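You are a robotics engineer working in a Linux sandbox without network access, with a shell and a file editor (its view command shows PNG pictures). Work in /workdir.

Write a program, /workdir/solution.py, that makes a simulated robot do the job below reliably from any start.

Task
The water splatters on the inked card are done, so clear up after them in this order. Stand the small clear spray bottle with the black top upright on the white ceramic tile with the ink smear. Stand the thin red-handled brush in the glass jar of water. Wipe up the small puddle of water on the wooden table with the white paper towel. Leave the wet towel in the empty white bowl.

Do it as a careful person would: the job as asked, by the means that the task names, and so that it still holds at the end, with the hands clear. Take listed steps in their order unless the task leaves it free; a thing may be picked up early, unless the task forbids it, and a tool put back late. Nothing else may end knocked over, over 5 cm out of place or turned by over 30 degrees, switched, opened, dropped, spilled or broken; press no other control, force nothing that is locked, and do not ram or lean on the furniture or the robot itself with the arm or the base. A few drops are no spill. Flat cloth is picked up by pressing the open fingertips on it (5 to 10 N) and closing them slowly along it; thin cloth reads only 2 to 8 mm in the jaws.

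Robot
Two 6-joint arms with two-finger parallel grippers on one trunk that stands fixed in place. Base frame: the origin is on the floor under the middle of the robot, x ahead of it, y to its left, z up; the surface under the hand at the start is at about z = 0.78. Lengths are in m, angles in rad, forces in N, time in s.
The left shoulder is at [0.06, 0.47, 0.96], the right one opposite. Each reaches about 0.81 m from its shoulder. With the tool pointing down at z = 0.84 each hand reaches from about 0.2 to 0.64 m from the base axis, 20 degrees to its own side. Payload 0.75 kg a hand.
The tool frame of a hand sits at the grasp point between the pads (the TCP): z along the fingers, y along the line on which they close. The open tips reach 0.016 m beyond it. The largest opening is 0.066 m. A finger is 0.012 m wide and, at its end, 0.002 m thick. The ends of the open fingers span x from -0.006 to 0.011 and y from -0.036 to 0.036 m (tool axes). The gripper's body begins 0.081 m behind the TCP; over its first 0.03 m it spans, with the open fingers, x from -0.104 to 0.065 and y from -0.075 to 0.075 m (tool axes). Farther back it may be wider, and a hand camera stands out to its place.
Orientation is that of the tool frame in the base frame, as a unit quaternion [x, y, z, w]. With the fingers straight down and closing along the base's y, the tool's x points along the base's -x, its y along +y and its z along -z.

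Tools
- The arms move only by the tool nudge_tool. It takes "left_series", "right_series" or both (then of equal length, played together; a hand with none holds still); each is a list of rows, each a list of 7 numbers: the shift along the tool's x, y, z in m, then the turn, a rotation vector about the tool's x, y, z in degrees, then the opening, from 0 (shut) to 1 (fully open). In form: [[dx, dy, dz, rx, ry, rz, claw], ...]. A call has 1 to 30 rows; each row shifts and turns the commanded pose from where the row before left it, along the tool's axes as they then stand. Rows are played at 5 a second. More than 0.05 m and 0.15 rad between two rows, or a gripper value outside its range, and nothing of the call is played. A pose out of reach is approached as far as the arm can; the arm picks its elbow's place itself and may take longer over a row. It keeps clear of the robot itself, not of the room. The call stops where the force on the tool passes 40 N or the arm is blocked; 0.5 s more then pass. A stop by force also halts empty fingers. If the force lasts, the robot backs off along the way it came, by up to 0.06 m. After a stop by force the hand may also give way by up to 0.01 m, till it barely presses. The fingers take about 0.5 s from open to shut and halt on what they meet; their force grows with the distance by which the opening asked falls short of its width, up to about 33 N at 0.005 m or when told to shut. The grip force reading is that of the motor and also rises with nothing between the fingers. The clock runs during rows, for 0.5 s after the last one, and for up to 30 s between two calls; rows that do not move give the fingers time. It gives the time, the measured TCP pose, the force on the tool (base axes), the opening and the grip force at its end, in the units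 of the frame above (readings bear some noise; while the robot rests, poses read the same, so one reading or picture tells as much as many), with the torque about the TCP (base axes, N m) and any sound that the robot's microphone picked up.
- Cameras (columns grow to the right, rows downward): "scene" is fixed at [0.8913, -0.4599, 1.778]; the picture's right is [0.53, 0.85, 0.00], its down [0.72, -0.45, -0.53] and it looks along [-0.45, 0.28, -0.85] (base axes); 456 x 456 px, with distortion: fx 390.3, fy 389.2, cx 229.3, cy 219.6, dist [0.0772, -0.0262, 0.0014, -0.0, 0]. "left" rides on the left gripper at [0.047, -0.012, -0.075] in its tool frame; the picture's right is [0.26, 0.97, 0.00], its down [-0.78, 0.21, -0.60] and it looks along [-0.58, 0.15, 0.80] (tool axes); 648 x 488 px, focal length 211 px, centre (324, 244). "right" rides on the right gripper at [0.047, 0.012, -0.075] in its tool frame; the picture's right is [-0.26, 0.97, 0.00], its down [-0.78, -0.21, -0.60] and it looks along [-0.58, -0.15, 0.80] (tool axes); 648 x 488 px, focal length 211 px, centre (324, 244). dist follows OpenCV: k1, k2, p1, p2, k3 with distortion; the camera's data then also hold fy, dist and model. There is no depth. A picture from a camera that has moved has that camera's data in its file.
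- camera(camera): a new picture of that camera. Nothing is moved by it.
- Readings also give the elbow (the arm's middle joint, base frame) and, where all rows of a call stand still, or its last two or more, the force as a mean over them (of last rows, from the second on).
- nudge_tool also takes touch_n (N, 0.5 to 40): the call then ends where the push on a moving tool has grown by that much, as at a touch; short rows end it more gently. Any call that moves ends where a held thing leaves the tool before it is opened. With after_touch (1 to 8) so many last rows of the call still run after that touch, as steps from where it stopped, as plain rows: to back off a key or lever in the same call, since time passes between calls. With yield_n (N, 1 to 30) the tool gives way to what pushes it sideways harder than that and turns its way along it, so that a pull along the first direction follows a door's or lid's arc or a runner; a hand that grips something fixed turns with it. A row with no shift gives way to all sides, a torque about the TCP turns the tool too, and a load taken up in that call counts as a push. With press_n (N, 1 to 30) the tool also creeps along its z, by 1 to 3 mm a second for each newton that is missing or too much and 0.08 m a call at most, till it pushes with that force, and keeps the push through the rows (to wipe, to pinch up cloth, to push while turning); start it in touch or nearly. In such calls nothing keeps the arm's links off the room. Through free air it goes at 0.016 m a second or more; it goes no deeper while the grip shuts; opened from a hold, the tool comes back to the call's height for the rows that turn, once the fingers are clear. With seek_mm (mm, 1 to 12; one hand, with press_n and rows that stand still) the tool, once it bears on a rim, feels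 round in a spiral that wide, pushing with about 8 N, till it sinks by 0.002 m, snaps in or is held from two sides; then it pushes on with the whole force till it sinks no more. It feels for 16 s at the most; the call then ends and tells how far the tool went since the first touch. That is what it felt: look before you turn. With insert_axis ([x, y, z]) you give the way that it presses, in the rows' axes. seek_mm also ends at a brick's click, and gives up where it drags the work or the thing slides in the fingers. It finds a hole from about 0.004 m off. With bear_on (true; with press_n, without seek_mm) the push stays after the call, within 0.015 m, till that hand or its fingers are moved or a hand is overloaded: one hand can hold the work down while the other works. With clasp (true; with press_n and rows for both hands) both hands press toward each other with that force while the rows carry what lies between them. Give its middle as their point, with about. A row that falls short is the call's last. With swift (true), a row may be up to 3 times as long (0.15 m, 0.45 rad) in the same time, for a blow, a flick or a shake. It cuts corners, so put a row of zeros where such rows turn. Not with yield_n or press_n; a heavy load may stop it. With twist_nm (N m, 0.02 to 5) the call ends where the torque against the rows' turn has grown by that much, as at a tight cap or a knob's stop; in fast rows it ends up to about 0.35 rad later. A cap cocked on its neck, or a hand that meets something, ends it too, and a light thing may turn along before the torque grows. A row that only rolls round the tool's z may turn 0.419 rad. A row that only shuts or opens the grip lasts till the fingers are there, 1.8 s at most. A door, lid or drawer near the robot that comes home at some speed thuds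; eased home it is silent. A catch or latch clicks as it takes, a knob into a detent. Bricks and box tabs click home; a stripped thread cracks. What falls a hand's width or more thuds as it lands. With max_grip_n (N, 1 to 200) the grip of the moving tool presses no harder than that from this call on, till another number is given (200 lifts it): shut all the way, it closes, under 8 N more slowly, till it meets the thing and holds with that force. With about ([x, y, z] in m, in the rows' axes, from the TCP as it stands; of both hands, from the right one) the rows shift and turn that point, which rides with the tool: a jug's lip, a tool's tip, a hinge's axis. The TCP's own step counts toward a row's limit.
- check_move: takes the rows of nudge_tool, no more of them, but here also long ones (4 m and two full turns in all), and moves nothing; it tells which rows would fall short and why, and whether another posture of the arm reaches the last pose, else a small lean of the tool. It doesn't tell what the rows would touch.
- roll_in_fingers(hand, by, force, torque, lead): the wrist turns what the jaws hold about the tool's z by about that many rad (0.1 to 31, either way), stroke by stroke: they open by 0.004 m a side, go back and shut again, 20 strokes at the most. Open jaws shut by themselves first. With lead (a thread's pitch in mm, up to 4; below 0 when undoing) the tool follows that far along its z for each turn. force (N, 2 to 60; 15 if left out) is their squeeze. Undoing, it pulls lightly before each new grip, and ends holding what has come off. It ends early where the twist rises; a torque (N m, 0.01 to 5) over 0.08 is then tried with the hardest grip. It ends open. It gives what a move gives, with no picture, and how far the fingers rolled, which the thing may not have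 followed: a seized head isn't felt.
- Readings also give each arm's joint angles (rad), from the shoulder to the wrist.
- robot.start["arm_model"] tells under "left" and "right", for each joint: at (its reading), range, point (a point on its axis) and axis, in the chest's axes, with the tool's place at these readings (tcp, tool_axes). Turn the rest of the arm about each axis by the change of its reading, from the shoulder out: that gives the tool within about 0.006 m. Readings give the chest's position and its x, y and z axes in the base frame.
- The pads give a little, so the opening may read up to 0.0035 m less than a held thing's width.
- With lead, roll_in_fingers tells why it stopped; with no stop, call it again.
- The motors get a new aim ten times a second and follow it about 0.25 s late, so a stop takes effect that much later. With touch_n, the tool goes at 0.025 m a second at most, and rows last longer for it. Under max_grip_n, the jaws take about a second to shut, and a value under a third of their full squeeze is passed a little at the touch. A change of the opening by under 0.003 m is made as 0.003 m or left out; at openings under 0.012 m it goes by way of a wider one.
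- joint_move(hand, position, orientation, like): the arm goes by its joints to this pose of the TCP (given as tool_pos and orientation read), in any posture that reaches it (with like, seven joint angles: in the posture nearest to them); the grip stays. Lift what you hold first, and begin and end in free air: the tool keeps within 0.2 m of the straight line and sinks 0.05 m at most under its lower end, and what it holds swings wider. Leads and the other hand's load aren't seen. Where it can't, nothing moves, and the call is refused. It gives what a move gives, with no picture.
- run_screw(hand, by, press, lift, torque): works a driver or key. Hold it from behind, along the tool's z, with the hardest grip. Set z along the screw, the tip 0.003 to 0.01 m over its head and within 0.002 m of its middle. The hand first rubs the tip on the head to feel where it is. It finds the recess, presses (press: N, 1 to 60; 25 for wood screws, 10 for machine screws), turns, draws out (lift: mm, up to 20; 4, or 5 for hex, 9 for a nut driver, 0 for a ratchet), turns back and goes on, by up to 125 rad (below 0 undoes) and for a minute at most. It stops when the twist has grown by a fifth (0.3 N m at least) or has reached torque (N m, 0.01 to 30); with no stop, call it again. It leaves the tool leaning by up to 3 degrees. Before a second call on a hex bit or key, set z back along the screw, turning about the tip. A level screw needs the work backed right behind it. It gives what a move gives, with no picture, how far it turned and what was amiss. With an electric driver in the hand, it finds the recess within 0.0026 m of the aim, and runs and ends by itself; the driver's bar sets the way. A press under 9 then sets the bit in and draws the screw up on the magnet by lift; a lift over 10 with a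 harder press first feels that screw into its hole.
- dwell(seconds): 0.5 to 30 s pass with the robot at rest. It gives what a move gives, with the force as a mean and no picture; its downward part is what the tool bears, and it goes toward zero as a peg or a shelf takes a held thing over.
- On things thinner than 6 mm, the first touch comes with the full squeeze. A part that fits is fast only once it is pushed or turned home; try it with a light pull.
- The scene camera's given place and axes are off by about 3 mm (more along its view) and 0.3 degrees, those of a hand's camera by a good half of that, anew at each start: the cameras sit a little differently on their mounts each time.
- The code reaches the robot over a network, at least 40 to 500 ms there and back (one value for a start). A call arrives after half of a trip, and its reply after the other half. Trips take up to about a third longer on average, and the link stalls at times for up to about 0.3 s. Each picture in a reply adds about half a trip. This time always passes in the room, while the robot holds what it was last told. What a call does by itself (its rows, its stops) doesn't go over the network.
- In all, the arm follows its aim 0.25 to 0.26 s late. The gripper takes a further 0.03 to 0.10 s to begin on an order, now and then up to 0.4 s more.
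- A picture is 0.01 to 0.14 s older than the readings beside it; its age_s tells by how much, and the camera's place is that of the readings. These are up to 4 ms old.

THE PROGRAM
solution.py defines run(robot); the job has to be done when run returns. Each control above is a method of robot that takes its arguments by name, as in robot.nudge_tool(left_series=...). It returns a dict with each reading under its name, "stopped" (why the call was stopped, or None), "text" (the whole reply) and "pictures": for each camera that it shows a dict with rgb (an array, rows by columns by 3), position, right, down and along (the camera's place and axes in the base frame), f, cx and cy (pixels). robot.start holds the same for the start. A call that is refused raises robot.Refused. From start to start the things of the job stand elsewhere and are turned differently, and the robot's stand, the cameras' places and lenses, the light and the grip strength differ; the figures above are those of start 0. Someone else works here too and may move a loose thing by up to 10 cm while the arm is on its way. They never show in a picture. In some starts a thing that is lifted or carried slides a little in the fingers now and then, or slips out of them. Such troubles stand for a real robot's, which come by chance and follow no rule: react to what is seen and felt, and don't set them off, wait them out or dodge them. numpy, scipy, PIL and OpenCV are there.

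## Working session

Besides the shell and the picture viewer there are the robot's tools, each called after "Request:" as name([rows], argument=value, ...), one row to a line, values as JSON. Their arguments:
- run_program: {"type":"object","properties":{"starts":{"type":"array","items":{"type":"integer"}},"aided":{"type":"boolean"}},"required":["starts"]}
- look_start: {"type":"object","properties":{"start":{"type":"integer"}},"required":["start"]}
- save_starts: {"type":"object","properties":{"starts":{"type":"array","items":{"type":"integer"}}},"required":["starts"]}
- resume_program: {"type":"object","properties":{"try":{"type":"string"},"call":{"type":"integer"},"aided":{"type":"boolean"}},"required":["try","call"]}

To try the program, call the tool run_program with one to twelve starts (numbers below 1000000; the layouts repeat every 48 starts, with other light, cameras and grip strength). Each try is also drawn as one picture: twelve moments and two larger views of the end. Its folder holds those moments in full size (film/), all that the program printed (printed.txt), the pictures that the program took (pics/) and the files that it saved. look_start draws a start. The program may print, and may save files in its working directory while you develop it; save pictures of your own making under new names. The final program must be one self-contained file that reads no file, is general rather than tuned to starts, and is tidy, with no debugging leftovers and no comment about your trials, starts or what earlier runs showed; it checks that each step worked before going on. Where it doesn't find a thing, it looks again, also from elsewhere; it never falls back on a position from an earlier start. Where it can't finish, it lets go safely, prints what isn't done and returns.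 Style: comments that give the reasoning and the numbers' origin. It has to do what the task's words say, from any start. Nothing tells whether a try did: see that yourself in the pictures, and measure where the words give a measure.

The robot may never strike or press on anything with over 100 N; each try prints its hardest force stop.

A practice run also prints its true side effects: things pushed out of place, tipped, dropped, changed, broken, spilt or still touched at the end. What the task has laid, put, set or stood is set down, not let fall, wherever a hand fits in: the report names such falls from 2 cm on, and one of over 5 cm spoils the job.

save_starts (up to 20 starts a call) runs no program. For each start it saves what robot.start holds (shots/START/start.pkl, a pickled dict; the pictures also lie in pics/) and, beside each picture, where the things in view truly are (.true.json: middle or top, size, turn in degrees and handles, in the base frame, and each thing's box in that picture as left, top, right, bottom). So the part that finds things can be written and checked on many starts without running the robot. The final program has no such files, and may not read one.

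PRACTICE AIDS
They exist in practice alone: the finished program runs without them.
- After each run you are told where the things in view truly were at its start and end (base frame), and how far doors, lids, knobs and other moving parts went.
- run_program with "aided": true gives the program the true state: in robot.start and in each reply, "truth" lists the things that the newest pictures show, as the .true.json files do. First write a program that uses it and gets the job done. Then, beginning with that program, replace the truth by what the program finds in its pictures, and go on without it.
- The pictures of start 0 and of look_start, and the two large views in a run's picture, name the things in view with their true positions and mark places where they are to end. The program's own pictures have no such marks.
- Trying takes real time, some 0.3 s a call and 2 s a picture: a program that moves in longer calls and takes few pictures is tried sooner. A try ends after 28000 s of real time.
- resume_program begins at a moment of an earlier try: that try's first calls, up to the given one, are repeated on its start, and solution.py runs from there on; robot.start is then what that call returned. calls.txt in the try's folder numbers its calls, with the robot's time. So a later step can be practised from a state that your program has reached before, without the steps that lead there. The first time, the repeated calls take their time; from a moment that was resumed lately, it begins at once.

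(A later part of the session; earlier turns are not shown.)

Request:
run_program(starts=[340,346,388,394,436,442,484,490,532,538,580,586])

```text
start 340: the program ran to its end; ended at 104 s after 34 calls; force stops 0; side effects: mister is still touched; picture: runs/028_start340/film.png
truly, at the start (base frame, m): mister bottle middle [0.42, 0.0, 0.831], turned -90.0 degrees; palette tile middle [0.671, -0.101, 0.783], turned 149.0 degrees; round brush middle [0.221, -0.312, 0.784], turned -92.0 degrees; water jar middle [0.476, -0.149, 0.823], turned 116.0 degrees; paper towel middle [0.62, 0.096, 0.784], its own corners [[0.525, 0.174, 0.785], [0.512, 0.037, 0.784], [0.716, 0.017, 0.785], [0.729, 0.154, 0.787]], 100% lying open; water dish middle [0.355, 0.509, 0.803], turned 66.0 degrees; spray button middle [0.42, 0.0, 0.904], slid to -0.0 (shut 0.0, open 0.006); spray top middle [0.42, 0.0, 0.843], turned -90.0 degrees; heat tool switch middle [0.65, -0.23, 0.834], slid to 0.0 (shut 0.0, open 0.012); card offcut middle [0.566, 0.437, 0.783], its own corners [[0.579, 0.481, 0.783], [0.522, 0.425, 0.783], [0.554, 0.393, 0.783], [0.61, 0.45, 0.783]], 100% lying open; heat tool middle [0.687, -0.23, 0.805], turned -90.0 degrees
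truly, at the end (base frame, m): mister bottle middle [0.42, 0.002, 0.87], turned -90.0 degrees; palette tile middle [0.671, -0.101, 0.783], turned 149.0 degrees; round brush middle [0.221, -0.312, 0.784], turned -92.0 degrees; water jar middle [0.476, -0.149, 0.823], turned 116.0 degrees; paper towel middle [0.62, 0.096, 0.784], its own corners [[0.525, 0.174, 0.785], [0.512, 0.037, 0.784], [0.716, 0.017, 0.785], [0.729, 0.154, 0.787]], 100% lying open; water dish middle [0.355, 0.509, 0.803], turned 66.0 degrees; spray top middle [0.42, 0.002, 0.882], turned -90.0 degrees; spray button middle [0.42, 0.002, 0.943], slid to -0.0 (shut 0.0, open 0.006); heat tool switch middle [0.65, -0.23, 0.834], slid to 0.0 (shut 0.0, open 0.012); heat tool middle [0.687, -0.23, 0.805], turned -90.0 degrees; craft sheet middle [0.721, 0.306, 0.783], its own corners [[0.541, 0.385, 0.783], [0.574, 0.175, 0.784], [0.901, 0.226, 0.783], [0.868, 0.437, 0.783]], 100% lying open; inked card middle [0.721, 0.309, 0.784], its own corners [[0.641, 0.346, 0.785], [0.664, 0.241, 0.786], [0.801, 0.271, 0.786], [0.778, 0.377, 0.785]], 100% lying open
truly, parts that move: spray button slides from 0 (shut) to 6 (open) mm: -0 at the start, -0 to -0 on the way, -0 at the end; heat tool switch slides from 0 (shut) to 12 (open) mm: 0 at the start, 0 to 0 on the way, 0 at the end

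start 346: the program ran to its end; ended at 94 s after 33 calls; force stops 0; side effects: mister is still touched; mister/cap is still touched; picture: runs/028_start346/film.png
truly, at the start (base frame, m): mister bottle middle [0.42, 0.0, 0.831], turned -90.0 degrees; palette tile middle [0.655, -0.088, 0.783], turned 97.0 degrees; round brush middle [0.215, -0.172, 0.784], turned -91.0 degrees; water jar middle [0.387, -0.106, 0.823], turned -97.0 degrees; paper towel middle [0.62, 0.096, 0.784], its own corners [[0.525, 0.174, 0.785], [0.512, 0.037, 0.784], [0.716, 0.018, 0.785], [0.729, 0.155, 0.787]], 100% lying open; water dish middle [0.361, 0.373, 0.803], turned 28.0 degrees; spray button middle [0.42, 0.0, 0.904], slid to -0.0 (shut 0.0, open 0.006); spray top middle [0.42, 0.0, 0.843], turned -90.0 degrees; heat tool switch middle [0.65, -0.23, 0.834], slid to 0.0 (shut 0.0, open 0.012); heat tool middle [0.687, -0.23, 0.805], turned -90.0 degrees
truly, at the end (base frame, m): mister bottle middle [0.415, -0.009, 0.873], turned -92.0 degrees; palette tile middle [0.655, -0.088, 0.783], turned 97.0 degrees; round brush middle [0.215, -0.172, 0.784], turned -91.0 degrees; water jar middle [0.387, -0.106, 0.823], turned -97.0 degrees; paper towel middle [0.62, 0.096, 0.784], its own corners [[0.525, 0.174, 0.785], [0.512, 0.037, 0.784], [0.716, 0.018, 0.785], [0.729, 0.155, 0.787]], 100% lying open; water dish middle [0.361, 0.373, 0.803], turned 28.0 degrees; spray top middle [0.415, -0.009, 0.885], turned -92.0 degrees; spray button middle [0.415, -0.009, 0.946], slid to -0.0 (shut 0.0, open 0.006); heat tool switch middle [0.65, -0.23, 0.834], slid to 0.0 (shut 0.0, open 0.012); heat tool middle [0.687, -0.23, 0.805], turned -90.0 degrees
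truly, parts that move: spray button slides from 0 (shut) to 6 (open) mm: -0 at the start, -0 to -0 on the way, -0 at the end; heat tool switch slides from 0 (shut) to 12 (open) mm: 0 at the start, 0 to 0 on the way, 0 at the end

start 388: the program ran to its end; ended at 94 s after 33 calls; force stops 0; side effects: mister is still touched; mister/cap is still touched; picture: runs/028_start388/film.png
truly, at the start (base frame, m): mister bottle middle [0.42, 0.0, 0.831], turned -90.0 degrees; palette tile middle [0.671, -0.101, 0.783], turned 149.0 degrees; round brush middle [0.221, -0.312, 0.784], turned -92.0 degrees; water jar middle [0.476, -0.149, 0.823], turned 116.0 degrees; paper towel middle [0.62, 0.096, 0.784], its own corners [[0.525, 0.174, 0.785], [0.512, 0.037, 0.784], [0.716, 0.018, 0.785], [0.729, 0.155, 0.787]], 100% lying open; water dish middle [0.355, 0.509, 0.803], turned 66.0 degrees; spray button middle [0.42, 0.0, 0.904], slid to -0.0 (shut 0.0, open 0.006); spray top middle [0.42, 0.0, 0.843], turned -90.0 degrees
truly, at the end (base frame, m): mister bottle middle [0.42, 0.0, 0.871], turned -91.0 degrees; palette tile middle [0.671, -0.101, 0.783], turned 149.0 degrees; round brush middle [0.221, -0.312, 0.784], turned -92.0 degrees; water jar middle [0.476, -0.149, 0.823], turned 116.0 degrees; paper towel middle [0.62, 0.096, 0.784], its own corners [[0.525, 0.174, 0.785], [0.512, 0.037, 0.784], [0.716, 0.018, 0.785], [0.729, 0.155, 0.787]], 100% lying open; water dish middle [0.355, 0.509, 0.803], turned 66.0 degrees; spray top middle [0.42, 0.0, 0.883], turned -91.0 degrees; spray button middle [0.419, 0.002, 0.944], slid to -0.0 (shut 0.0, open 0.006); heat tool switch middle [0.65, -0.23, 0.834], slid to 0.0 (shut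 0.0, open 0.012); heat tool middle [0.687, -0.23, 0.805], turned -90.0 degrees; craft sheet middle [0.721, 0.306, 0.783], its own corners [[0.541, 0.385, 0.783], [0.574, 0.175, 0.784], [0.901, 0.227, 0.783], [0.868, 0.437, 0.783]], 100% lying open; inked card middle [0.721, 0.309, 0.784], its own corners [[0.641, 0.347, 0.785], [0.664, 0.241, 0.786], [0.801, 0.271, 0.786], [0.778, 0.377, 0.785]], 100% lying open
truly, parts that move: spray button slides from 0 (shut) to 6 (open) mm: -0 at the start, -0 to -0 on the way, -0 at the end; heat tool switch slides from 0 (shut) to 12 (open) mm: 0 at the start, 0 to 0 on the way, 0 at the end

start 394: the program ran to its end; ended at 98 s after 34 calls; force stops 0; side effects: mister/cap is still touched; picture: runs/028_start394/film.png
truly, at the start (base frame, m): mister bottle middle [0.42, 0.0, 0.831], turned -90.0 degrees; palette tile middle [0.655, -0.088, 0.783], turned 97.0 degrees; round brush middle [0.215, -0.172, 0.784], turned -91.0 degrees; water jar middle [0.387, -0.106, 0.823], turned -97.0 degrees; paper towel middle [0.62, 0.096, 0.784], its own corners [[0.525, 0.174, 0.785], [0.512, 0.037, 0.784], [0.716, 0.018, 0.785], [0.729, 0.155, 0.787]], 100% lying open; water dish middle [0.361, 0.373, 0.803], turned 28.0 degrees; spray button middle [0.42, 0.0, 0.904], slid to -0.0 (shut 0.0, open 0.006); spray top middle [0.42, 0.0, 0.843], turned -90.0 degrees
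truly, at the end (base frame, m): mister bottle middle [0.412, -0.016, 0.849], turned -97.0 degrees; palette tile middle [0.655, -0.088, 0.783], turned 97.0 degrees; round brush middle [0.215, -0.172, 0.784], turned -91.0 degrees; water jar middle [0.387, -0.106, 0.823], turned -97.0 degrees; paper towel middle [0.62, 0.096, 0.784], its own corners [[0.525, 0.174, 0.785], [0.512, 0.037, 0.784], [0.716, 0.018, 0.785], [0.729, 0.155, 0.787]], 100% lying open; water dish middle [0.361, 0.373, 0.803], turned 28.0 degrees; spray top middle [0.412, -0.016, 0.86], turned -97.0 degrees; spray button middle [0.41, -0.015, 0.922], slid to -0.0 (shut 0.0, open 0.006); heat tool switch middle [0.65, -0.23, 0.834], slid to 0.0 (shut 0.0, open 0.012); heat tool middle [0.687, -0.23, 0.805], turned -90.0 degrees
truly, parts that move: spray button slides from 0 (shut) to 6 (open) mm: -0 at the start, -0 to -0 on the way, -0 at the end; heat tool switch slides from 0 (shut) to 12 (open) mm: 0 at the start, 0 to 0 on the way, 0 at the end

start 436: the program ran to its end; ended at 90 s after 32 calls; force stops 0; side effects: mister is still touched; mister/cap is still touched; picture: runs/028_start436/film.png
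truly, at the start (base frame, m): mister bottle middle [0.42, 0.0, 0.831], turned -90.0 degrees; palette tile middle [0.671, -0.101, 0.783], turned 149.0 degrees; round brush middle [0.221, -0.312, 0.784], turned -92.0 degrees; water jar middle [0.476, -0.149, 0.823], turned 116.0 degrees; paper towel middle [0.62, 0.096, 0.784], its own corners [[0.525, 0.174, 0.785], [0.512, 0.037, 0.784], [0.716, 0.018, 0.785], [0.729, 0.155, 0.787]], 100% lying open; water dish middle [0.355, 0.509, 0.803], turned 66.0 degrees; spray button middle [0.42, 0.0, 0.904], slid to -0.0 (shut 0.0, open 0.006); spray top middle [0.42, 0.0, 0.843], turned -90.0 degrees; heat tool switch middle [0.65, -0.23, 0.834], slid to 0.0 (shut 0.0, open 0.012); heat tool middle [0.687, -0.23, 0.805], turned -90.0 degrees
truly, at the end (base frame, m): mister bottle middle [0.419, 0.001, 0.871], turned -90.0 degrees; palette tile middle [0.671, -0.101, 0.783], turned 149.0 degrees; water jar middle [0.476, -0.149, 0.823], turned 116.0 degrees; paper towel middle [0.62, 0.096, 0.784], its own corners [[0.525, 0.174, 0.785], [0.512, 0.037, 0.784], [0.716, 0.018, 0.785], [0.729, 0.155, 0.787]], 100% lying open; water dish middle [0.355, 0.509, 0.803], turned 66.0 degrees; spray top middle [0.419, 0.001, 0.882], turned -90.0 degrees; spray button middle [0.419, 0.002, 0.943], slid to -0.0 (shut 0.0, open 0.006); heat tool switch middle [0.65, -0.23, 0.834], slid to 0.0 (shut 0.0, open 0.012); heat tool middle [0.687, -0.23, 0.805], turned -90.0 degrees; craft sheet middle [0.721, 0.306, 0.783], its own corners [[0.541, 0.385, 0.783], [0.574, 0.175, 0.784], [0.901, 0.227, 0.783], [0.868, 0.437, 0.783]], 100% lying open; inked card middle [0.721, 0.309, 0.784], its own corners [[0.641, 0.347, 0.785], [0.664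, 0.241, 0.786], [0.801, 0.271, 0.786], [0.778, 0.377, 0.785]], 100% lying open
truly, parts that move: spray button slides from 0 (shut) to 6 (open) mm: -0 at the start, -0 to -0 on the way, -0 at the end; heat tool switch slides from 0 (shut) to 12 (open) mm: 0 at the start, 0 to 0 on the way, 0 at the end

start 442: the program ran to its end; ended at 107 s after 36 calls; force stops 0; side effects: mister is still touched; picture: runs/028_start442/film.png
truly, at the start (base frame, m): mister bottle middle [0.42, 0.0, 0.831], turned -90.0 degrees; palette tile middle [0.655, -0.088, 0.783], turned 97.0 degrees; round brush middle [0.215, -0.172, 0.784], turned -91.0 degrees; water jar middle [0.387, -0.106, 0.823], turned -97.0 degrees; paper towel middle [0.62, 0.096, 0.784], its own corners [[0.525, 0.174, 0.785], [0.512, 0.037, 0.784], [0.716, 0.017, 0.785], [0.729, 0.154, 0.787]], 100% lying open; water dish middle [0.361, 0.373, 0.803], turned 28.0 degrees; spray button middle [0.42, 0.0, 0.904], slid to -0.0 (shut 0.0, open 0.006); spray top middle [0.42, 0.0, 0.843], turned -90.0 degrees
truly, at the end (base frame, m): mister bottle middle [0.413, -0.015, 0.87], turned -89.0 degrees; palette tile middle [0.655, -0.088, 0.783], turned 97.0 degrees; round brush middle [0.215, -0.172, 0.784], turned -91.0 degrees; water jar middle [0.387, -0.106, 0.823], turned -97.0 degrees; paper towel middle [0.62, 0.096, 0.784], its own corners [[0.525, 0.174, 0.785], [0.512, 0.037, 0.784], [0.716, 0.017, 0.785], [0.729, 0.154, 0.787]], 100% lying open; water dish middle [0.361, 0.373, 0.803], turned 28.0 degrees; spray top middle [0.413, -0.015, 0.881], turned -89.0 degrees; spray button middle [0.413, -0.014, 0.943], slid to -0.0 (shut 0.0, open 0.006); heat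 tool switch middle [0.65, -0.23, 0.834], slid to 0.0 (shut 0.0, open 0.012); heat tool middle [0.687, -0.23, 0.805], turned -90.0 degrees
truly, parts that move: spray button slides from 0 (shut) to 6 (open) mm: -0 at the start, -0 to -0 on the way, -0 at the end; heat tool switch slides from 0 (shut) to 12 (open) mm: 0 at the start, 0 to 0 on the way, 0 at the end

start 484: the program ran to its end; ended at 92 s after 33 calls; force stops 0; side effects: mister is still touched; picture: runs/028_start484/film.png
truly, at the start (base frame, m): mister bottle middle [0.42, 0.0, 0.831], turned -90.0 degrees; palette tile middle [0.671, -0.101, 0.783], turned 149.0 degrees; round brush middle [0.221, -0.312, 0.784], turned -92.0 degrees; water jar middle [0.476, -0.149, 0.823], turned 116.0 degrees; paper towel middle [0.62, 0.096, 0.784], its own corners [[0.525, 0.174, 0.785], [0.512, 0.037, 0.784], [0.716, 0.017, 0.785], [0.729, 0.154, 0.787]], 100% lying open; water dish middle [0.355, 0.509, 0.803], turned 66.0 degrees; spray button middle [0.42, 0.0, 0.904], slid to -0.0 (shut 0.0, open 0.006); spray top middle [0.42, 0.0, 0.843], turned -90.0 degrees; heat tool switch middle [0.65, -0.23, 0.834], slid to 0.0 (shut 0.0, open 0.012); heat tool middle [0.687, -0.23, 0.805], turned -90.0 degrees
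truly, at the end (base frame, m): mister bottle middle [0.419, -0.001, 0.872], turned -90.0 degrees; palette tile middle [0.671, -0.101, 0.783], turned 149.0 degrees; round brush middle [0.221, -0.312, 0.784], turned -92.0 degrees; water jar middle [0.476, -0.149, 0.823], turned 116.0 degrees; paper towel middle [0.62, 0.096, 0.784], its own corners [[0.525, 0.174, 0.785], [0.512, 0.037, 0.784], [0.716, 0.017, 0.785], [0.729, 0.154, 0.787]], 100% lying open; water dish middle [0.355, 0.509, 0.803], turned 66.0 degrees; spray top middle [0.419, -0.001, 0.883], turned -90.0 degrees; spray button middle [0.419, -0.001, 0.944], slid to -0.0 (shut 0.0, open 0.006); heat tool switch middle [0.65, -0.23, 0.834], slid to 0.0 (shut 0.0, open 0.012); heat tool middle [0.687, -0.23, 0.805], turned -90.0 degrees; craft sheet middle [0.721, 0.306, 0.783], its own corners [[0.541, 0.385, 0.783], [0.574, 0.175, 0.784], [0.901, 0.226, 0.783], [0.868, 0.437, 0.783]], 100% lying open; inked card middle [0.721, 0.309, 0.784], its own corners [[0.641, 0.346, 0.785], [0.664, 0.241, 0.786], [0.801, 0.271, 0.786], [0.778, 0.377, 0.785]], 100% lying open
truly, parts that move: spray button slides from 0 (shut) to 6 (open) mm: -0 at the start, -0 to -0 on the way, -0 at the end; heat tool switch slides from 0 (shut) to 12 (open) mm: 0 at the start, 0 to 0 on the way, 0 at the end

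start 490: the program ran to its end; ended at 90 s after 34 calls; force stops 0; side effects: mister is still touched; picture: runs/028_start490/film.png
truly, at the start (base frame, m): mister bottle middle [0.42, 0.0, 0.831], turned -90.0 degrees; palette tile middle [0.655, -0.088, 0.783], turned 97.0 degrees; round brush middle [0.215, -0.172, 0.784], turned -91.0 degrees; water jar middle [0.387, -0.106, 0.823], turned -97.0 degrees; paper towel middle [0.62, 0.096, 0.784], its own corners [[0.525, 0.174, 0.785], [0.512, 0.037, 0.784], [0.716, 0.017, 0.785], [0.729, 0.154, 0.787]], 100% lying open; water dish middle [0.361, 0.373, 0.803], turned 28.0 degrees; spray button middle [0.42, 0.0, 0.904], slid to -0.0 (shut 0.0, open 0.006); spray top middle [0.42, 0.0, 0.843], turned -90.0 degrees
truly, at the end (base frame, m): mister bottle middle [0.417, -0.007, 0.867], turned -91.0 degrees; palette tile middle [0.655, -0.088, 0.783], turned 97.0 degrees; water jar middle [0.387, -0.106, 0.823], turned -97.0 degrees; paper towel middle [0.62, 0.096, 0.784], its own corners [[0.525, 0.174, 0.785], [0.512, 0.037, 0.784], [0.716, 0.017, 0.785], [0.729, 0.154, 0.787]], 100% lying open; water dish middle [0.361, 0.373, 0.803], turned 28.0 degrees; spray top middle [0.417, -0.007, 0.878], turned -91.0 degrees; spray button middle [0.418, -0.006, 0.94], slid to -0.0 (shut 0.0, open 0.006); heat tool switch middle [0.65, -0.23, 0.834], slid to 0.0 (shut 0.0, open 0.012); heat tool middle [0.687, -0.23, 0.805], turned -90.0 degrees; craft sheet middle [0.721, 0.306, 0.783], its own corners [[0.541, 0.385, 0.783], [0.574, 0.175, 0.784], [0.901, 0.226, 0.783], [0.868, 0.437, 0.783]], 100% lying open
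truly, parts that move: spray button slides from 0 (shut) to 6 (open) mm: -0 at the start, -0 to -0 on the way, -0 at the end; heat tool switch slides from 0 (shut) to 12 (open) mm: 0 at the start, 0 to 0 on the way, 0 at the end

start 532: the program ran to its end; ended at 86 s after 31 calls; force stops 0; side effects: mister is still touched; mister/cap is still touched; picture: runs/028_start532/film.png
truly, at the start (base frame, m): mister bottle middle [0.42, 0.0, 0.831], turned -90.0 degrees; palette tile middle [0.671, -0.101, 0.783], turned 149.0 degrees; round brush middle [0.221, -0.312, 0.784], turned -92.0 degrees; water jar middle [0.476, -0.149, 0.823], turned 116.0 degrees; paper towel middle [0.62, 0.096, 0.784], its own corners [[0.525, 0.174, 0.785], [0.512, 0.037, 0.784], [0.716, 0.018, 0.785], [0.729, 0.155, 0.787]], 100% lying open; water dish middle [0.355, 0.509, 0.803], turned 66.0 degrees; spray button middle [0.42, 0.0, 0.904], slid to -0.0 (shut 0.0, open 0.006); spray top middle [0.42, 0.0, 0.843], turned -90.0 degrees; heat tool switch middle [0.65, -0.23, 0.834], slid to 0.0 (shut 0.0, open 0.012); heat tool middle [0.687, -0.23, 0.805], turned -90.0 degrees
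truly, at the end (base frame, m): mister bottle middle [0.419, 0.001, 0.872], turned -91.0 degrees; palette tile middle [0.671, -0.101, 0.783], turned 149.0 degrees; round brush middle [0.221, -0.312, 0.784], turned -92.0 degrees; water jar middle [0.476, -0.149, 0.823], turned 116.0 degrees; paper towel middle [0.62, 0.096, 0.784], its own corners [[0.525, 0.174, 0.785], [0.512, 0.037, 0.784], [0.716, 0.018, 0.785], [0.729, 0.155, 0.787]], 100% lying open; water dish middle [0.355, 0.509, 0.803], turned 66.0 degrees; spray top middle [0.419, 0.001, 0.883], turned -91.0 degrees; spray button middle [0.419, 0.001, 0.945], slid to -0.0 (shut 0.0, open 0.006); heat tool switch middle [0.65, -0.23, 0.834], slid to 0.0 (shut 0.0, open 0.012); heat tool middle [0.687, -0.23, 0.805], turned -90.0 degrees; craft sheet middle [0.721, 0.306, 0.783], its own corners [[0.541, 0.385, 0.783], [0.574, 0.175, 0.784], [0.901, 0.227, 0.783], [0.868, 0.437, 0.783]], 100% lying open; inked card middle [0.721, 0.309, 0.784], its own corners [[0.641, 0.347, 0.785], [0.664, 0.241, 0.786], [0.801, 0.271, 0.786], [0.778, 0.377, 0.785]], 100% lying open
truly, parts that move: spray button slides from 0 (shut) to 6 (open) mm: -0 at the start, -0 to -0 on the way, -0 at the end; heat tool switch slides from 0 (shut) to 12 (open) mm: 0 at the start, 0 to 0 on the way, 0 at the end

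start 538: the program ran to its end; ended at 89 s after 32 calls; force stops 0; side effects: mister is still touched; picture: runs/028_start538/film.png
truly, at the start (base frame, m): mister bottle middle [0.42, 0.0, 0.831], turned -90.0 degrees; palette tile middle [0.655, -0.088, 0.783], turned 97.0 degrees; round brush middle [0.215, -0.172, 0.784], turned -91.0 degrees; water jar middle [0.387, -0.106, 0.823], turned -97.0 degrees; paper towel middle [0.62, 0.096, 0.784], its own corners [[0.525, 0.174, 0.785], [0.512, 0.037, 0.784], [0.716, 0.018, 0.785], [0.729, 0.155, 0.787]], 100% lying open; water dish middle [0.361, 0.373, 0.803], turned 28.0 degrees; spray button middle [0.42, 0.0, 0.904], slid to -0.0 (shut 0.0, open 0.006); spray top middle [0.42, 0.0, 0.843], turned -90.0 degrees
truly, at the end (base frame, m): mister bottle middle [0.419, 0.003, 0.868], turned -91.0 degrees; palette tile middle [0.655, -0.088, 0.783], turned 97.0 degrees; water jar middle [0.387, -0.106, 0.823], turned -97.0 degrees; paper towel middle [0.62, 0.096, 0.784], its own corners [[0.525, 0.174, 0.785], [0.512, 0.037, 0.784], [0.716, 0.018, 0.785], [0.729, 0.155, 0.787]], 100% lying open; water dish middle [0.361, 0.373, 0.803], turned 28.0 degrees; spray top middle [0.419, 0.004, 0.879], turned -91.0 degrees; spray button middle [0.42, 0.005, 0.941], slid to -0.0 (shut 0.0, open 0.006); heat tool switch middle [0.65, -0.23, 0.834], slid to 0.0 (shut 0.0, open 0.012); heat tool middle [0.687, -0.23, 0.805], turned -90.0 degrees; craft sheet middle [0.721, 0.306, 0.783], its own corners [[0.541, 0.385, 0.783], [0.574, 0.175, 0.784], [0.901, 0.227, 0.783], [0.868, 0.437, 0.783]], 100% lying open; inked card middle [0.721, 0.309, 0.784], its own corners [[0.641, 0.347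, 0.785], [0.664, 0.241, 0.786], [0.801, 0.271, 0.786], [0.778, 0.377, 0.785]], 100% lying open
truly, parts that move: spray button slides from 0 (shut) to 6 (open) mm: -0 at the start, -0 to -0 on the way, -0 at the end; heat tool switch slides from 0 (shut) to 12 (open) mm: 0 at the start, 0 to 0 on the way, 0 at the end

start 580: the program ran to its end; ended at 91 s after 33 calls; force stops 0; side effects: mister is still touched; mister/cap is still touched; picture: runs/028_start580/film.png
truly, at the start (base frame, m): mister bottle middle [0.42, 0.0, 0.831], turned -90.0 degrees; palette tile middle [0.671, -0.101, 0.783], turned 149.0 degrees; round brush middle [0.221, -0.312, 0.784], turned -92.0 degrees; water jar middle [0.476, -0.149, 0.823], turned 116.0 degrees; paper towel middle [0.62, 0.096, 0.784], its own corners [[0.525, 0.174, 0.785], [0.512, 0.037, 0.784], [0.716, 0.017, 0.785], [0.729, 0.154, 0.787]], 100% lying open; water dish middle [0.355, 0.509, 0.803], turned 66.0 degrees; spray button middle [0.42, 0.0, 0.904], slid to -0.0 (shut 0.0, open 0.006); spray top middle [0.42, 0.0, 0.843], turned -90.0 degrees; card offcut middle [0.566, 0.437, 0.783], its own corners [[0.579, 0.481, 0.783], [0.522, 0.425, 0.783], [0.554, 0.393, 0.783], [0.61, 0.45, 0.783]], 100% lying open
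truly, at the end (base frame, m): mister bottle middle [0.418, 0.004, 0.871], turned -90.0 degrees; palette tile middle [0.671, -0.101, 0.783], turned 149.0 degrees; round brush middle [0.221, -0.312, 0.784], turned -92.0 degrees; water jar middle [0.476, -0.149, 0.823], turned 116.0 degrees; paper towel middle [0.62, 0.096, 0.784], its own corners [[0.525, 0.174, 0.785], [0.512, 0.037, 0.784], [0.716, 0.017, 0.785], [0.729, 0.154, 0.787]], 100% lying open; water dish middle [0.355, 0.509, 0.803], turned 66.0 degrees; spray top middle [0.418, 0.004, 0.882], turned -90.0 degrees; spray button middle [0.418, 0.005, 0.944], slid to -0.0 (shut 0.0, open 0.006); heat tool switch middle [0.65, -0.23, 0.834], slid to 0.0 (shut 0.0, open 0.012); heat tool middle [0.687, -0.23, 0.805], turned -90.0 degrees; craft sheet middle [0.721, 0.306, 0.783], its own corners [[0.541, 0.385, 0.783], [0.574, 0.175, 0.784], [0.901, 0.226, 0.783], [0.868, 0.437, 0.783]], 100% lying open; inked card middle [0.721, 0.309, 0.784], its own corners [[0.641, 0.346, 0.785], [0.664, 0.241, 0.786], [0.801, 0.271, 0.786], [0.778, 0.377, 0.785]], 100% lying open
truly, parts that move: spray button slides from 0 (shut) to 6 (open) mm: -0 at the start, -0 to -0 on the way, -0 at the end; heat tool switch slides from 0 (shut) to 12 (open) mm: 0 at the start, 0 to 0 on the way, 0 at the end

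start 586: the program ran to its end; ended at 106 s after 35 calls; force stops 0; side effects: mister is still touched; picture: runs/028_start586/film.png
truly, at the start (base frame, m): mister bottle middle [0.42, 0.0, 0.831], turned -90.0 degrees; palette tile middle [0.655, -0.088, 0.783], turned 97.0 degrees; round brush middle [0.215, -0.172, 0.784], turned -91.0 degrees; water jar middle [0.387, -0.106, 0.823], turned -97.0 degrees; paper towel middle [0.62, 0.096, 0.784], its own corners [[0.525, 0.174, 0.785], [0.512, 0.037, 0.784], [0.716, 0.018, 0.785], [0.729, 0.155, 0.787]], 100% lying open; water dish middle [0.361, 0.373, 0.803], turned 28.0 degrees; spray button middle [0.42, 0.0, 0.904], slid to -0.0 (shut 0.0, open 0.006); spray top middle [0.42, 0.0, 0.843], turned -90.0 degrees; card offcut middle [0.566, 0.437, 0.783], its own corners [[0.578, 0.481, 0.783], [0.522, 0.425, 0.783], [0.554, 0.393, 0.783], [0.61, 0.45, 0.783]], 100% lying open
truly, at the end (base frame, m): mister bottle middle [0.415, -0.01, 0.868], turned -90.0 degrees; palette tile middle [0.655, -0.088, 0.783], turned 97.0 degrees; round brush middle [0.215, -0.172, 0.784], turned -91.0 degrees; water jar middle [0.387, -0.106, 0.823], turned -97.0 degrees; paper towel middle [0.62, 0.096, 0.784], its own corners [[0.525, 0.174, 0.785], [0.512, 0.037, 0.784], [0.716, 0.018, 0.785], [0.729, 0.155, 0.787]], 100% lying open; water dish middle [0.361, 0.373, 0.803], turned 28.0 degrees; spray top middle [0.415, -0.01, 0.879], turned -90.0 degrees; spray button middle [0.416, -0.01, 0.941], slid to -0.0 (shut 0.0, open 0.006); heat tool switch middle [0.65, -0.23, 0.834], slid to 0.0 (shut 0.0, open 0.012); heat tool middle [0.687, -0.23, 0.805], turned -90.0 degrees
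truly, parts that move: spray button slides from 0 (shut) to 6 (open) mm: -0 at the start, -0 to -0 on the way, -0 at the end; heat tool switch slides from 0 (shut) to 12 (open) mm: 0 at the start, 0 to 0 on the way, 0 at the end
```

```bash
cd /workdir; ls runs | tail -15; tail -20 runs/028_start340/printed.txt; cat dev/dbg.py; cat dev/b.sh; wc -l dev/p*.py
```

```text
027_start292
027_start298
027_start304
028_start340
028_start346
028_start388
028_start394
028_start436
028_start442
028_start484
028_start490
028_start532
028_start538
028_start580
028_start586
Traceback (most recent call last):
  File "solution.py", line 1630, in run
    try: _run(Proxy(robot))
         ~~~~^^^^^^^^^^^^^^
  File "solution.py", line 1562, in run
    while steps and job.persist(steps[0][0]):  # the order is part of the job, so no step is skipped
                    ~~~~~~~~~~~^^^^^^^^^^^^^
  File "solution.py", line 1541, in persist
    if step():
       ~~~~^^
  File "solution.py", line 1319, in bottle_step
    self.check_seat(self.load.arm.look(), may_swivel=False)
    ~~~~~~~~~~~~~~~^^^^^^^^^^^^^^^^^^^^^^^^^^^^^^^^^^^^^^^^
  File "solution.py", line 1591, in g
    after(r, *a, **k)
    ~~~~~^^^^^^^^^^^^
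TypeError: _feel() got an unexpected keyword argument 'may_swivel'

cpu 48 calls 35
                                                                                                                                                                                                                                                                                                                                                                                                                                                                                                                                                                                                                                                                                                                                                                                                                                                                                                                                                                                                                                                                                                                                                                                                                                                                                                                                                                                                                                                                                                                                                                                                                                                                                                                                                                                                                                                                                                                                                                                                                                                                                                                                                                                                                                                                                                                                                                                                            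                                                                                                                                                                                                                                                                                                                                                                                                                                                                                                                                                                                                                                                                                                            


# ---------------- debugging hooks (not part of the final file)
import pickle, time, traceback
np.set_printoptions(precision=3, suppress=True, linewidth=250)
REC = []; TRUE = {}; HOOK = []
class Proxy:
    def __init__(s, robot): s.r = robot; s.start = robot.start; s.Refused = robot.Refused; s.keep('start', {}, robot.start)
    def keep(s, name, kw, rep):
        for t in rep.get('truth') or []: TRUE[t['name']] = t
        rep = dict(rep); rep['pictures'] = {c: {k: v for k, v in p.items() if k != 'rgb'} for c, p in (rep.get('pictures') or {}).items()}
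        REC.append((name, kw, rep))
    def __getattr__(s, name):
        def call(**kw):
            rep = getattr(s.r, name)(**kw); s.keep(name, kw, rep); return rep
        return call
def wrap(owner, name, after):
    f = getattr(owner, name) if owner else globals()[name]
    def g(*a, **k):
        try: r = f(*a, **k)
        except Trouble as e:
            if name in ('move', 'jaws'): after(None, *a, **k)
            raise
        after(r, *a, **k)
        for h in HOOK: h(name, r, a, k)
        return r
    setattr(owner, name, g) if owner else globals().__setitem__(name, g)
def state(s):
    r = [x[2] for x in REC if 'clock' in x[2] and s.side + '_force' in x[2]][-1]
    return '#%d %.0fs %s' % (len(REC) - 1, r['clock'], s.side[0]), 'q%s F%s o%.4f' % (s.joints.round(1), np.round(r[s.side + '_force']).astype(int), s.opening)
def _move(r, s, tcp, axes=None, *a, **k):
    p, A = s.pose(); h, t = state(s)
    print(h, 'move', tcp, 'err', np.round((p - tcp) * 1e3).astype(int), '' if axes is None else '%.1f' % (np.linalg.norm(turn_of(axes.T @ A)) / DEG), 'lean %.0f' % (np.arccos(-A[2, 2]) / DEG), t)
wrap(Arm, 'move', _move)
wrap(Arm, 'jaws', lambda r, s, *a, **k: print(state(s)[0], 'jaws', a, k, s.pose()[0], state(s)[1]))
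if 0: wrap(None, 'align', lambda r, *a: print('   align %.2f' % r[2], (r[0][:3] * 1e3).round(0), (r[0][3:] / DEG).round(1)))
wrap(Arm, 'calibrate', lambda r, s, *a: print('   faults', s.side[0], (s.faults[:9] / DEG).round(1), (s.faults[9:] * 1e3).round(0)))
NAMES = dict(bottle='mister bottle', brush='round brush', jar='water jar', bowl='water dish', tile='palette tile', towel='paper towel')
def tr(name):
    t = TRUE.get(NAMES.get(name)); return '' if not t else 'TRUE %s yaw %s tilt %s z %s' % (t['centre'], t.get('yaw'), t.get('tilt'), t.get('foot_top_z', t.get('top_z')))
wrap(Job, 'note', lambda r, s, name, f: print('   #%d note' % (len(REC) - 1), name, r, '%.3f' % f.score, s.last_seen.get(name), getattr(f, 'axis', ''), tr(name)))
def _refind(r, views, model, rod, *a):
    n = 'brush' if model is BRUSH else 'bottle'; c = 0.0515 if n == 'bottle' else 0.086
    print('   #%d refind' % (len(REC) - 1), n, '%.2f' % r.score, 'c', r.foot + c * r.axis, 'foot', r.foot, 'd', ((r.foot - rod.foot) * 1e3).round(0), 'ang %.1f' % (np.arccos(min(1, r.axis @ rod.axis)) / DEG), 'tilt %.0f' % (np.arccos(min(1, r.axis[2])) / DEG), tr(n))
wrap(None, 'refind_rod', _refind)
def _feel(r, s, *a):
    name = s.load.name; r = s.load.rod; t = TRUE.get(NAMES[name]); arm = s.load[0]; p, A = arm.pose()
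    if t: print('   INHAND', name, ((A.T @ (t['centre'] - p + arm.faults[9:12])) * 1e3).round(0), 'belief', ((r.foot + r.axis * (0.0515 if name == 'bottle' else 0.086)) * 1e3).round(0), 'tilt %.0f' % (np.arccos((A @ r.axis)[2]) / DEG))
wrap(Job, 'check_seat', _feel)
wrap(Job, 'look_for_water', lambda r, s: print('   water', s.water.sum() * CELL ** 2 * 1e4))
EYES = []
def _eyes(kind):
    def f(r, s, *a):
        L = s.load
        EYES.append(dict(kind=kind, views=[(len(REC) - len(r) + i, v.place, v.axes, np.packbits(v.open > 0.5), v.wood) for i, v in enumerate(r)], true=dict(TRUE), seen=dict(s.last_seen),
                         posts={k: tuple(p) for k, p in s.posts.items()}, masks={} if s.wood is None else dict(not_wood=np.packbits(~s.wood), look_alikes=np.packbits(s.look_alikes), water=np.packbits(s.water)),
                         args=a, load=L and (L.name, L.rod and tuple(L.rod), L.arm.pose())))
    return f
wrap(Job, 'all_eyes', _eyes('eyes')); wrap(Job, 'overlook', _eyes('over'))
_run = run
def run(robot):
    t0 = time.process_time()
    try: _run(Proxy(robot))
    except EOFError: raise
    except Exception: print(traceback.format_exc())
    finally:
        print('cpu %.0f calls %d' % (time.process_time() - t0, len(REC)))
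        if type(robot).__name__ != 'Replay': pickle.dump(REC, open('rec.pkl', 'wb')); pickle.dump(EYES, open('eyes.pkl', 'wb')); print(' ' * 3000)
cd /workdir/dev; cat p1_base.py p2_find.py p3_arm.py p4_job.py > clean.py; cat clean.py dbg.py > full.py
if [ "$1" = clean ]; then cp clean.py ../solution.py; else cp full.py ../solution.py; fi
python -c "import full"
  256 dev/p1_base.py
  288 dev/p2_find.py
  255 dev/p3_arm.py
  768 dev/p4_job.py
 1567 total
```

```bash
cd /workdir/dev; sed -i 's/^def _feel(r, s, \*a):/def _feel(r, s, *a, **k):/' dbg.py; sh b.sh clean; cat p1_base.py
```

```text
"""Clear up after splattering a card: bottle onto the tile, brush into the jar, puddle wiped, towel into the bowl.

Three ideas carry the program:
- The fixed scene camera defines the working frame. The arms' readings are some degrees off, so each hand camera is
  matched against the scene picture by way of the table top, and a model of that arm's faults is fitted to the matches.
- There is no depth, but the things' sizes are known. A thing is found by laying its outline into the pictures at many
  trial poses and keeping the pose that fits best.
- Each step begins by looking whether its result is there, and acts only if it is not. Repeating a step therefore both
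  checks it and makes good a thing that was moved, missed or dropped.

Units are m, rad, N and s. The robot's sizes are from its description, those of the things are measured off pictures.
"""
import contextlib
import copy
import itertools
from collections import namedtuple

import cv2
import numpy as np
from scipy import ndimage
from scipy.spatial.transform import Rotation

DEG = np.pi / 180
UP = np.array([0.0, 0.0, 1.0])
TABLE, TABLE_EDGE = 0.78, 0.21  # z of its top, x of its near edge
FULL_OPENING = 0.066
WRIST = 0.2  # from the wrist's joints to the TCP

BOTTLE_RADIUS = 0.0165
JAR_RADIUS, JAR_HEIGHT, JAR_FLOOR, WATER_HEIGHT = 0.034, 0.086, 0.007, 0.043
BOWL_RADIUS, BOWL_HEIGHT = 0.077, 0.046
TILE_HALF, TILE_HEIGHT = 0.055, 0.007

# The table top as a map, with cells of about one pixel of the scene camera. Its rows run along the wood's grain.
CELL = 0.0025
GRID = np.dstack(np.meshgrid(np.arange(0.14, 0.9, CELL), np.arange(-0.75, 0.85, CELL), [TABLE], indexing="ij"))
# From the robot's stand out to a little beyond the arms' reach.
WORK_AREA = (GRID[..., 0] > 0.18) & (GRID[..., 0] < 0.85) & (GRID[..., 0] + np.abs(GRID[..., 1]) < 1.15)


class Trouble(Exception):
    """A step did not go as planned."""


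# ---------------------------------------------------------------------------------------------------------------------
# Geometry and image helpers

def turn(vector):
    return Rotation.from_rotvec(vector).as_matrix()


def turn_of(matrix):
    return Rotation.from_matrix(matrix).as_rotvec()


def attitude(heading, lean):
    """Tool axes (as columns) with the jaws level and the fingers leaning from straight down toward heading."""
    return turn(UP * heading) @ turn([0, -lean, 0]) @ np.diag([-1.0, 1, -1])


def at(xy, z):
    return np.array([xy[0], xy[1], z])


def toward(heading):
    return np.stack([np.cos(heading), np.sin(heading), np.zeros_like(heading)], -1)


def heading_of(vector):
    return np.arctan2(vector[1], vector[0])


def apart(a, b):
    """Distance as seen from above."""
    return np.linalg.norm(np.asarray(a)[..., :2] - np.asarray(b)[..., :2], axis=-1)


def unit(vectors):
    return vectors / np.maximum(np.linalg.norm(vectors, axis=-1, keepdims=True), 1e-9)


def box(xs, ys, zs):
    return list(itertools.product(xs, ys, zs))


def ramp(values, zero, one):
    """A soft threshold that goes from 0 to 1 between the two given values."""
    return np.clip((values - zero) / (one - zero), 0, 1)


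def blur(image, sigma):
    return cv2.GaussianBlur(np.asarray(image, np.float32), (0, 0), sigma)


def disc(size):
    return cv2.getStructuringElement(cv2.MORPH_ELLIPSE, (size, size))


def grow(mask, size):
    return cv2.dilate(mask.astype(np.uint8), disc(size)) > 0


def shrink(mask, size):
    return cv2.erode(mask.astype(np.uint8), disc(size)) > 0


# ---------------------------------------------------------------------------------------------------------------------
# Pictures

def log_colour(rgb):
    """Brightness, red over blue and red over green as logarithms, so that exposure and colour cast are mere offsets."""
    r, g, b = np.moveaxis(np.log(rgb.astype(np.float32) + 12), -1, 0)  # the 12 keeps grain in the dark from counting
    return np.dstack([(r + g + b) / 3, r - b, r - g])


class View:
    """A picture with the place and the lens of its camera.

    open: 1 where no known body blocks the sight.
    free: 1 where, besides, nothing large and dark lies (the robot is black).
    shades: maps of how each pixel differs from the bare wood, which makes them independent of light and camera.
    """

    def __init__(self, picture, wood=None):
        self.rgb = picture["rgb"]
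        self.place = np.array(picture["position"], float)
        self.axes = Rotation.from_matrix(np.transpose([picture[k] for k in ("right", "down", "along")])).as_matrix()
        self.focal = np.array([picture["f"], picture.get("fy", picture["f"])])
        self.centre = np.array([picture["cx"], picture["cy"]], float)
        self.dist = np.array(picture.get("dist", np.zeros(5)), float)
        value = blur(self.rgb.max(2), 1)
        self.dark = value < 0.4 * np.percentile(value, 85)
        self.open = np.ones(value.shape, np.float32)
        self.free = (~grow(shrink(self.dark, 7), 13)).astype(np.float32)

        colour = log_colour(blur(self.rgb, 0.7))
        if wood is None:
            strip = GRID[32:136:4, 120:500:4]  # x 0.22 to 0.48, y -0.45 to 0.5: mostly bare table
            wood = np.median(self.sample(colour, strip)[self.sample(self.free, strip) > 0.99], 0)
        self.wood = wood
        light, warm, pink = np.moveaxis(colour - wood, -1, 0)
        # Neutral grey lies at warm -0.33 and pink -0.12 from this wood. So pale is 0 for wood and 1 for grey or white,
        # and off_grey is the distance from the line between them, toward red and purple.
        pale = -(warm + pink) / 0.45
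        off_grey = pink - 0.36 * warm
        # The exposure follows what is in view, so brightness is referred to the wood of this very picture.
        like_wood = (np.abs(pale) < 0.2) & ~self.dark
        light = light - (np.percentile(light[like_wood], 60) if like_wood.any() else 0)
        slope = np.sqrt(np.hypot(*np.gradient(light)) ** 2 + 0.15 * np.hypot(*np.gradient(pale)) ** 2)
        # Each ramp spans the gap between the colour that is meant and its nearest neighbour on this table.
        self.shades = {
            "light": light,
            "pale": pale,
            "edge": blur(slope / (blur(slope, 3) + 0.015), 0.8) / 2,  # levelled, so that faint edges count too
            "wet": pale - 1.3 * light,  # water makes the wood greyer and darker; glare makes it greyer and brighter
            "white": ramp(pale, 0.55, 0.8) * ramp(pale, 1.55, 1.35) * ramp(light, -0.15, 0.05),
            "grey": ramp(pale, 0.55, 0.8) * ramp(light, -0.9, -0.7),  # white things, also wet or in shadow
            "blue": ramp(pale, 1.35, 1.7) * ramp(light, -0.6, -0.4),
            "black": ramp(light, -0.45, -1.0) * ramp(np.abs(off_grey), 0.25, 0.12),
            "dim": ramp(light, -0.15, -0.6) * ramp(off_grey, 0.25, 0.12),
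            "red": ramp(off_grey, 0.04, 0.25) * ramp(warm, -0.2, 0.0),
            "purple": ramp(off_grey, 0.15, 0.25) * ramp(warm, -0.3, -0.45),
        }

    def project(self, points):
        """Pixels of points, by OpenCV's lens model; points behind the camera land far outside the picture."""
        local = (points - self.place) @ self.axes
        depth = np.maximum(local[..., 2], 1e-3)
        x, y = local[..., 0] / depth, local[..., 1] / depth
        k1, k2, p1, p2, k3 = self.dist
        r2 = np.minimum(x * x + y * y, 1.2)  # far beyond the corners the polynomial would fold back into the picture
        gain = 1 + r2 * (k1 + r2 * (k2 + r2 * k3))
        pixels = np.stack([x * gain + 2 * p1 * x * y + p2 * (r2 + 2 * x * x),
                           y * gain + p1 * (r2 + 2 * y * y) + 2 * p2 * x * y], -1) * self.focal + self.centre
        return np.where(local[..., 2:] > 1e-3, np.clip(pixels, -1e4, 1e4), -1e4).astype(np.float32)

    def rays(self, pixels):
        """Lines of sight of a hand camera, which has no distortion."""
        flat = (pixels - self.centre) / self.focal
        return np.concatenate([flat, np.ones_like(flat[..., :1])], -1) @ self.axes.T

    def sample(self, image, points):
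        """What an image of this view shows at points; 0 outside the picture."""
        return cv2.remap(np.asarray(image, np.float32), self.project(points), None, cv2.INTER_LINEAR)

    def without(self, bodies):
        """This view with convex bodies, given by their corners, masked out."""
        view = copy.copy(self)
        view.open = self.open.copy()
        for corners in bodies:
            ahead = corners[(corners - self.place) @ self.axes[:, 2] > 0.002]
            if len(ahead):
                cv2.fillConvexPoly(view.open, cv2.convexHull(self.project(ahead).astype(np.int32)), 0)
        view.free = self.free * view.open
        return view

    def moved(self, change):
        """This view with its camera shifted by change[:3] and turned by change[3:]."""
        view = copy.copy(self)
        view.place, view.axes = self.place + change[:3], turn(change[3:]) @ self.axes
        return view


def align(view, scene, doubt):
    """Find where a hand camera really is, by making its picture of the table top agree with the scene camera's.

    doubt is the covariance of the camera's supposed pose. Returns the change of pose, its covariance and the
    correlation of the two pictures in the end.
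    """
    scale = 3  # brings the hand's picture down to about the scene camera's sharpness on the table
    height, width = np.array(view.rgb.shape[:2]) // scale

    def reduced(image):
        whole = np.asarray(image, np.float32)[:height * scale, :width * scale]
        return cv2.resize(whole, (width, height), interpolation=cv2.INTER_AREA)

    def detail(image, mask, sigma):
        """A band-pass, as shading and glare differ between the cameras; the fainter colour channels are boosted."""
        fine, coarse = (blur(image * mask[..., None], s) / (blur(mask, s)[..., None] + 1e-4)
                        for s in (sigma, 4 * sigma))
        return (fine - coarse) * [1, 1.5, 2]

    seen, known = log_colour(reduced(view.rgb)), log_colour(scene.rgb)
    free = reduced(view.free) > 0.99
    scene_free = ~grow(shrink(scene.dark, 3), 7)
    pixels = np.dstack(np.meshgrid(np.arange(width), np.arange(height))) * scale + (scale - 1) / 2
    change, prior = np.zeros(6), np.linalg.inv(doubt)
    # Gauss-Newton from coarse to fine. A reduced pixel is 0.8 degrees, so a blur of 5 catches an error of 6 degrees.
    levels = [5] * 6 + [3] * 6 if np.trace(doubt[3:, 3:]) > (2 * DEG) ** 2 else [2.5] * 3
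    for sigma in levels + [1.5] * 5 + [1] * 7:
        trial = view.moved(change)
        rays = trial.rays(pixels)
        points = trial.place + rays * ((TABLE - trial.place[2]) / np.minimum(rays[..., 2:], -1e-3))
        on_table = (unit(rays)[..., 2] < -0.15) & (points[..., 0] > 0.2) & (points[..., 0] < 0.98)
        mask = free & on_table & (scene.sample(scene_free, points) > 0.99)
        inner = shrink(mask, 3)
        if inner.sum() < 1500:  # 4 % of the picture: too little to go by
            return change, doubt, 0.0
        a, b = detail(seen, mask, sigma), detail(scene.sample(known, points), mask, sigma)
        down, right = (g[inner][..., None] for g in np.gradient((a + b) / 2, axis=(0, 1)))
        offsets = points[inner] - trial.place
        local = offsets @ trial.axes
        du, dv = (view.focal[i] / scale * (trial.axes[:, i] - trial.axes[:, 2] * local[:, [i]] / local[:, 2:])
                  / local[:, 2:] for i in (0, 1))
        slope = right * du[:, None] + down * dv[:, None]
        jacobian = np.concatenate([slope, np.cross(offsets[:, None], slope)], 2)
        # Tall things never agree, so each region counts by how well it fits. The blur makes 4 pi sigma^2 pixels one.
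        misfit = blur(((a - b) ** 2).sum(2) * mask, 2 * sigma)[inner] / blur(mask, 2 * sigma)[inner]
        weighted = (jacobian / ((misfit + 0.02 ** 2) * 12 * sigma ** 2)[:, None, None]).reshape(-1, 6)
        information = weighted.T @ jacobian.reshape(-1, 6) + prior
        # Noise in the gradients makes the steps fall short, hence the factor.
        change = change + 1.3 * np.linalg.solve(information, weighted.T @ (a - b)[inner].ravel() - prior @ change)
    a, b = np.tanh(a[inner] / 0.15).ravel(), np.tanh(b[inner] / 0.15).ravel()  # a few hard edges must not decide
    return change, np.linalg.inv(information), a @ b / np.sqrt((a @ a) * (b @ b))
```

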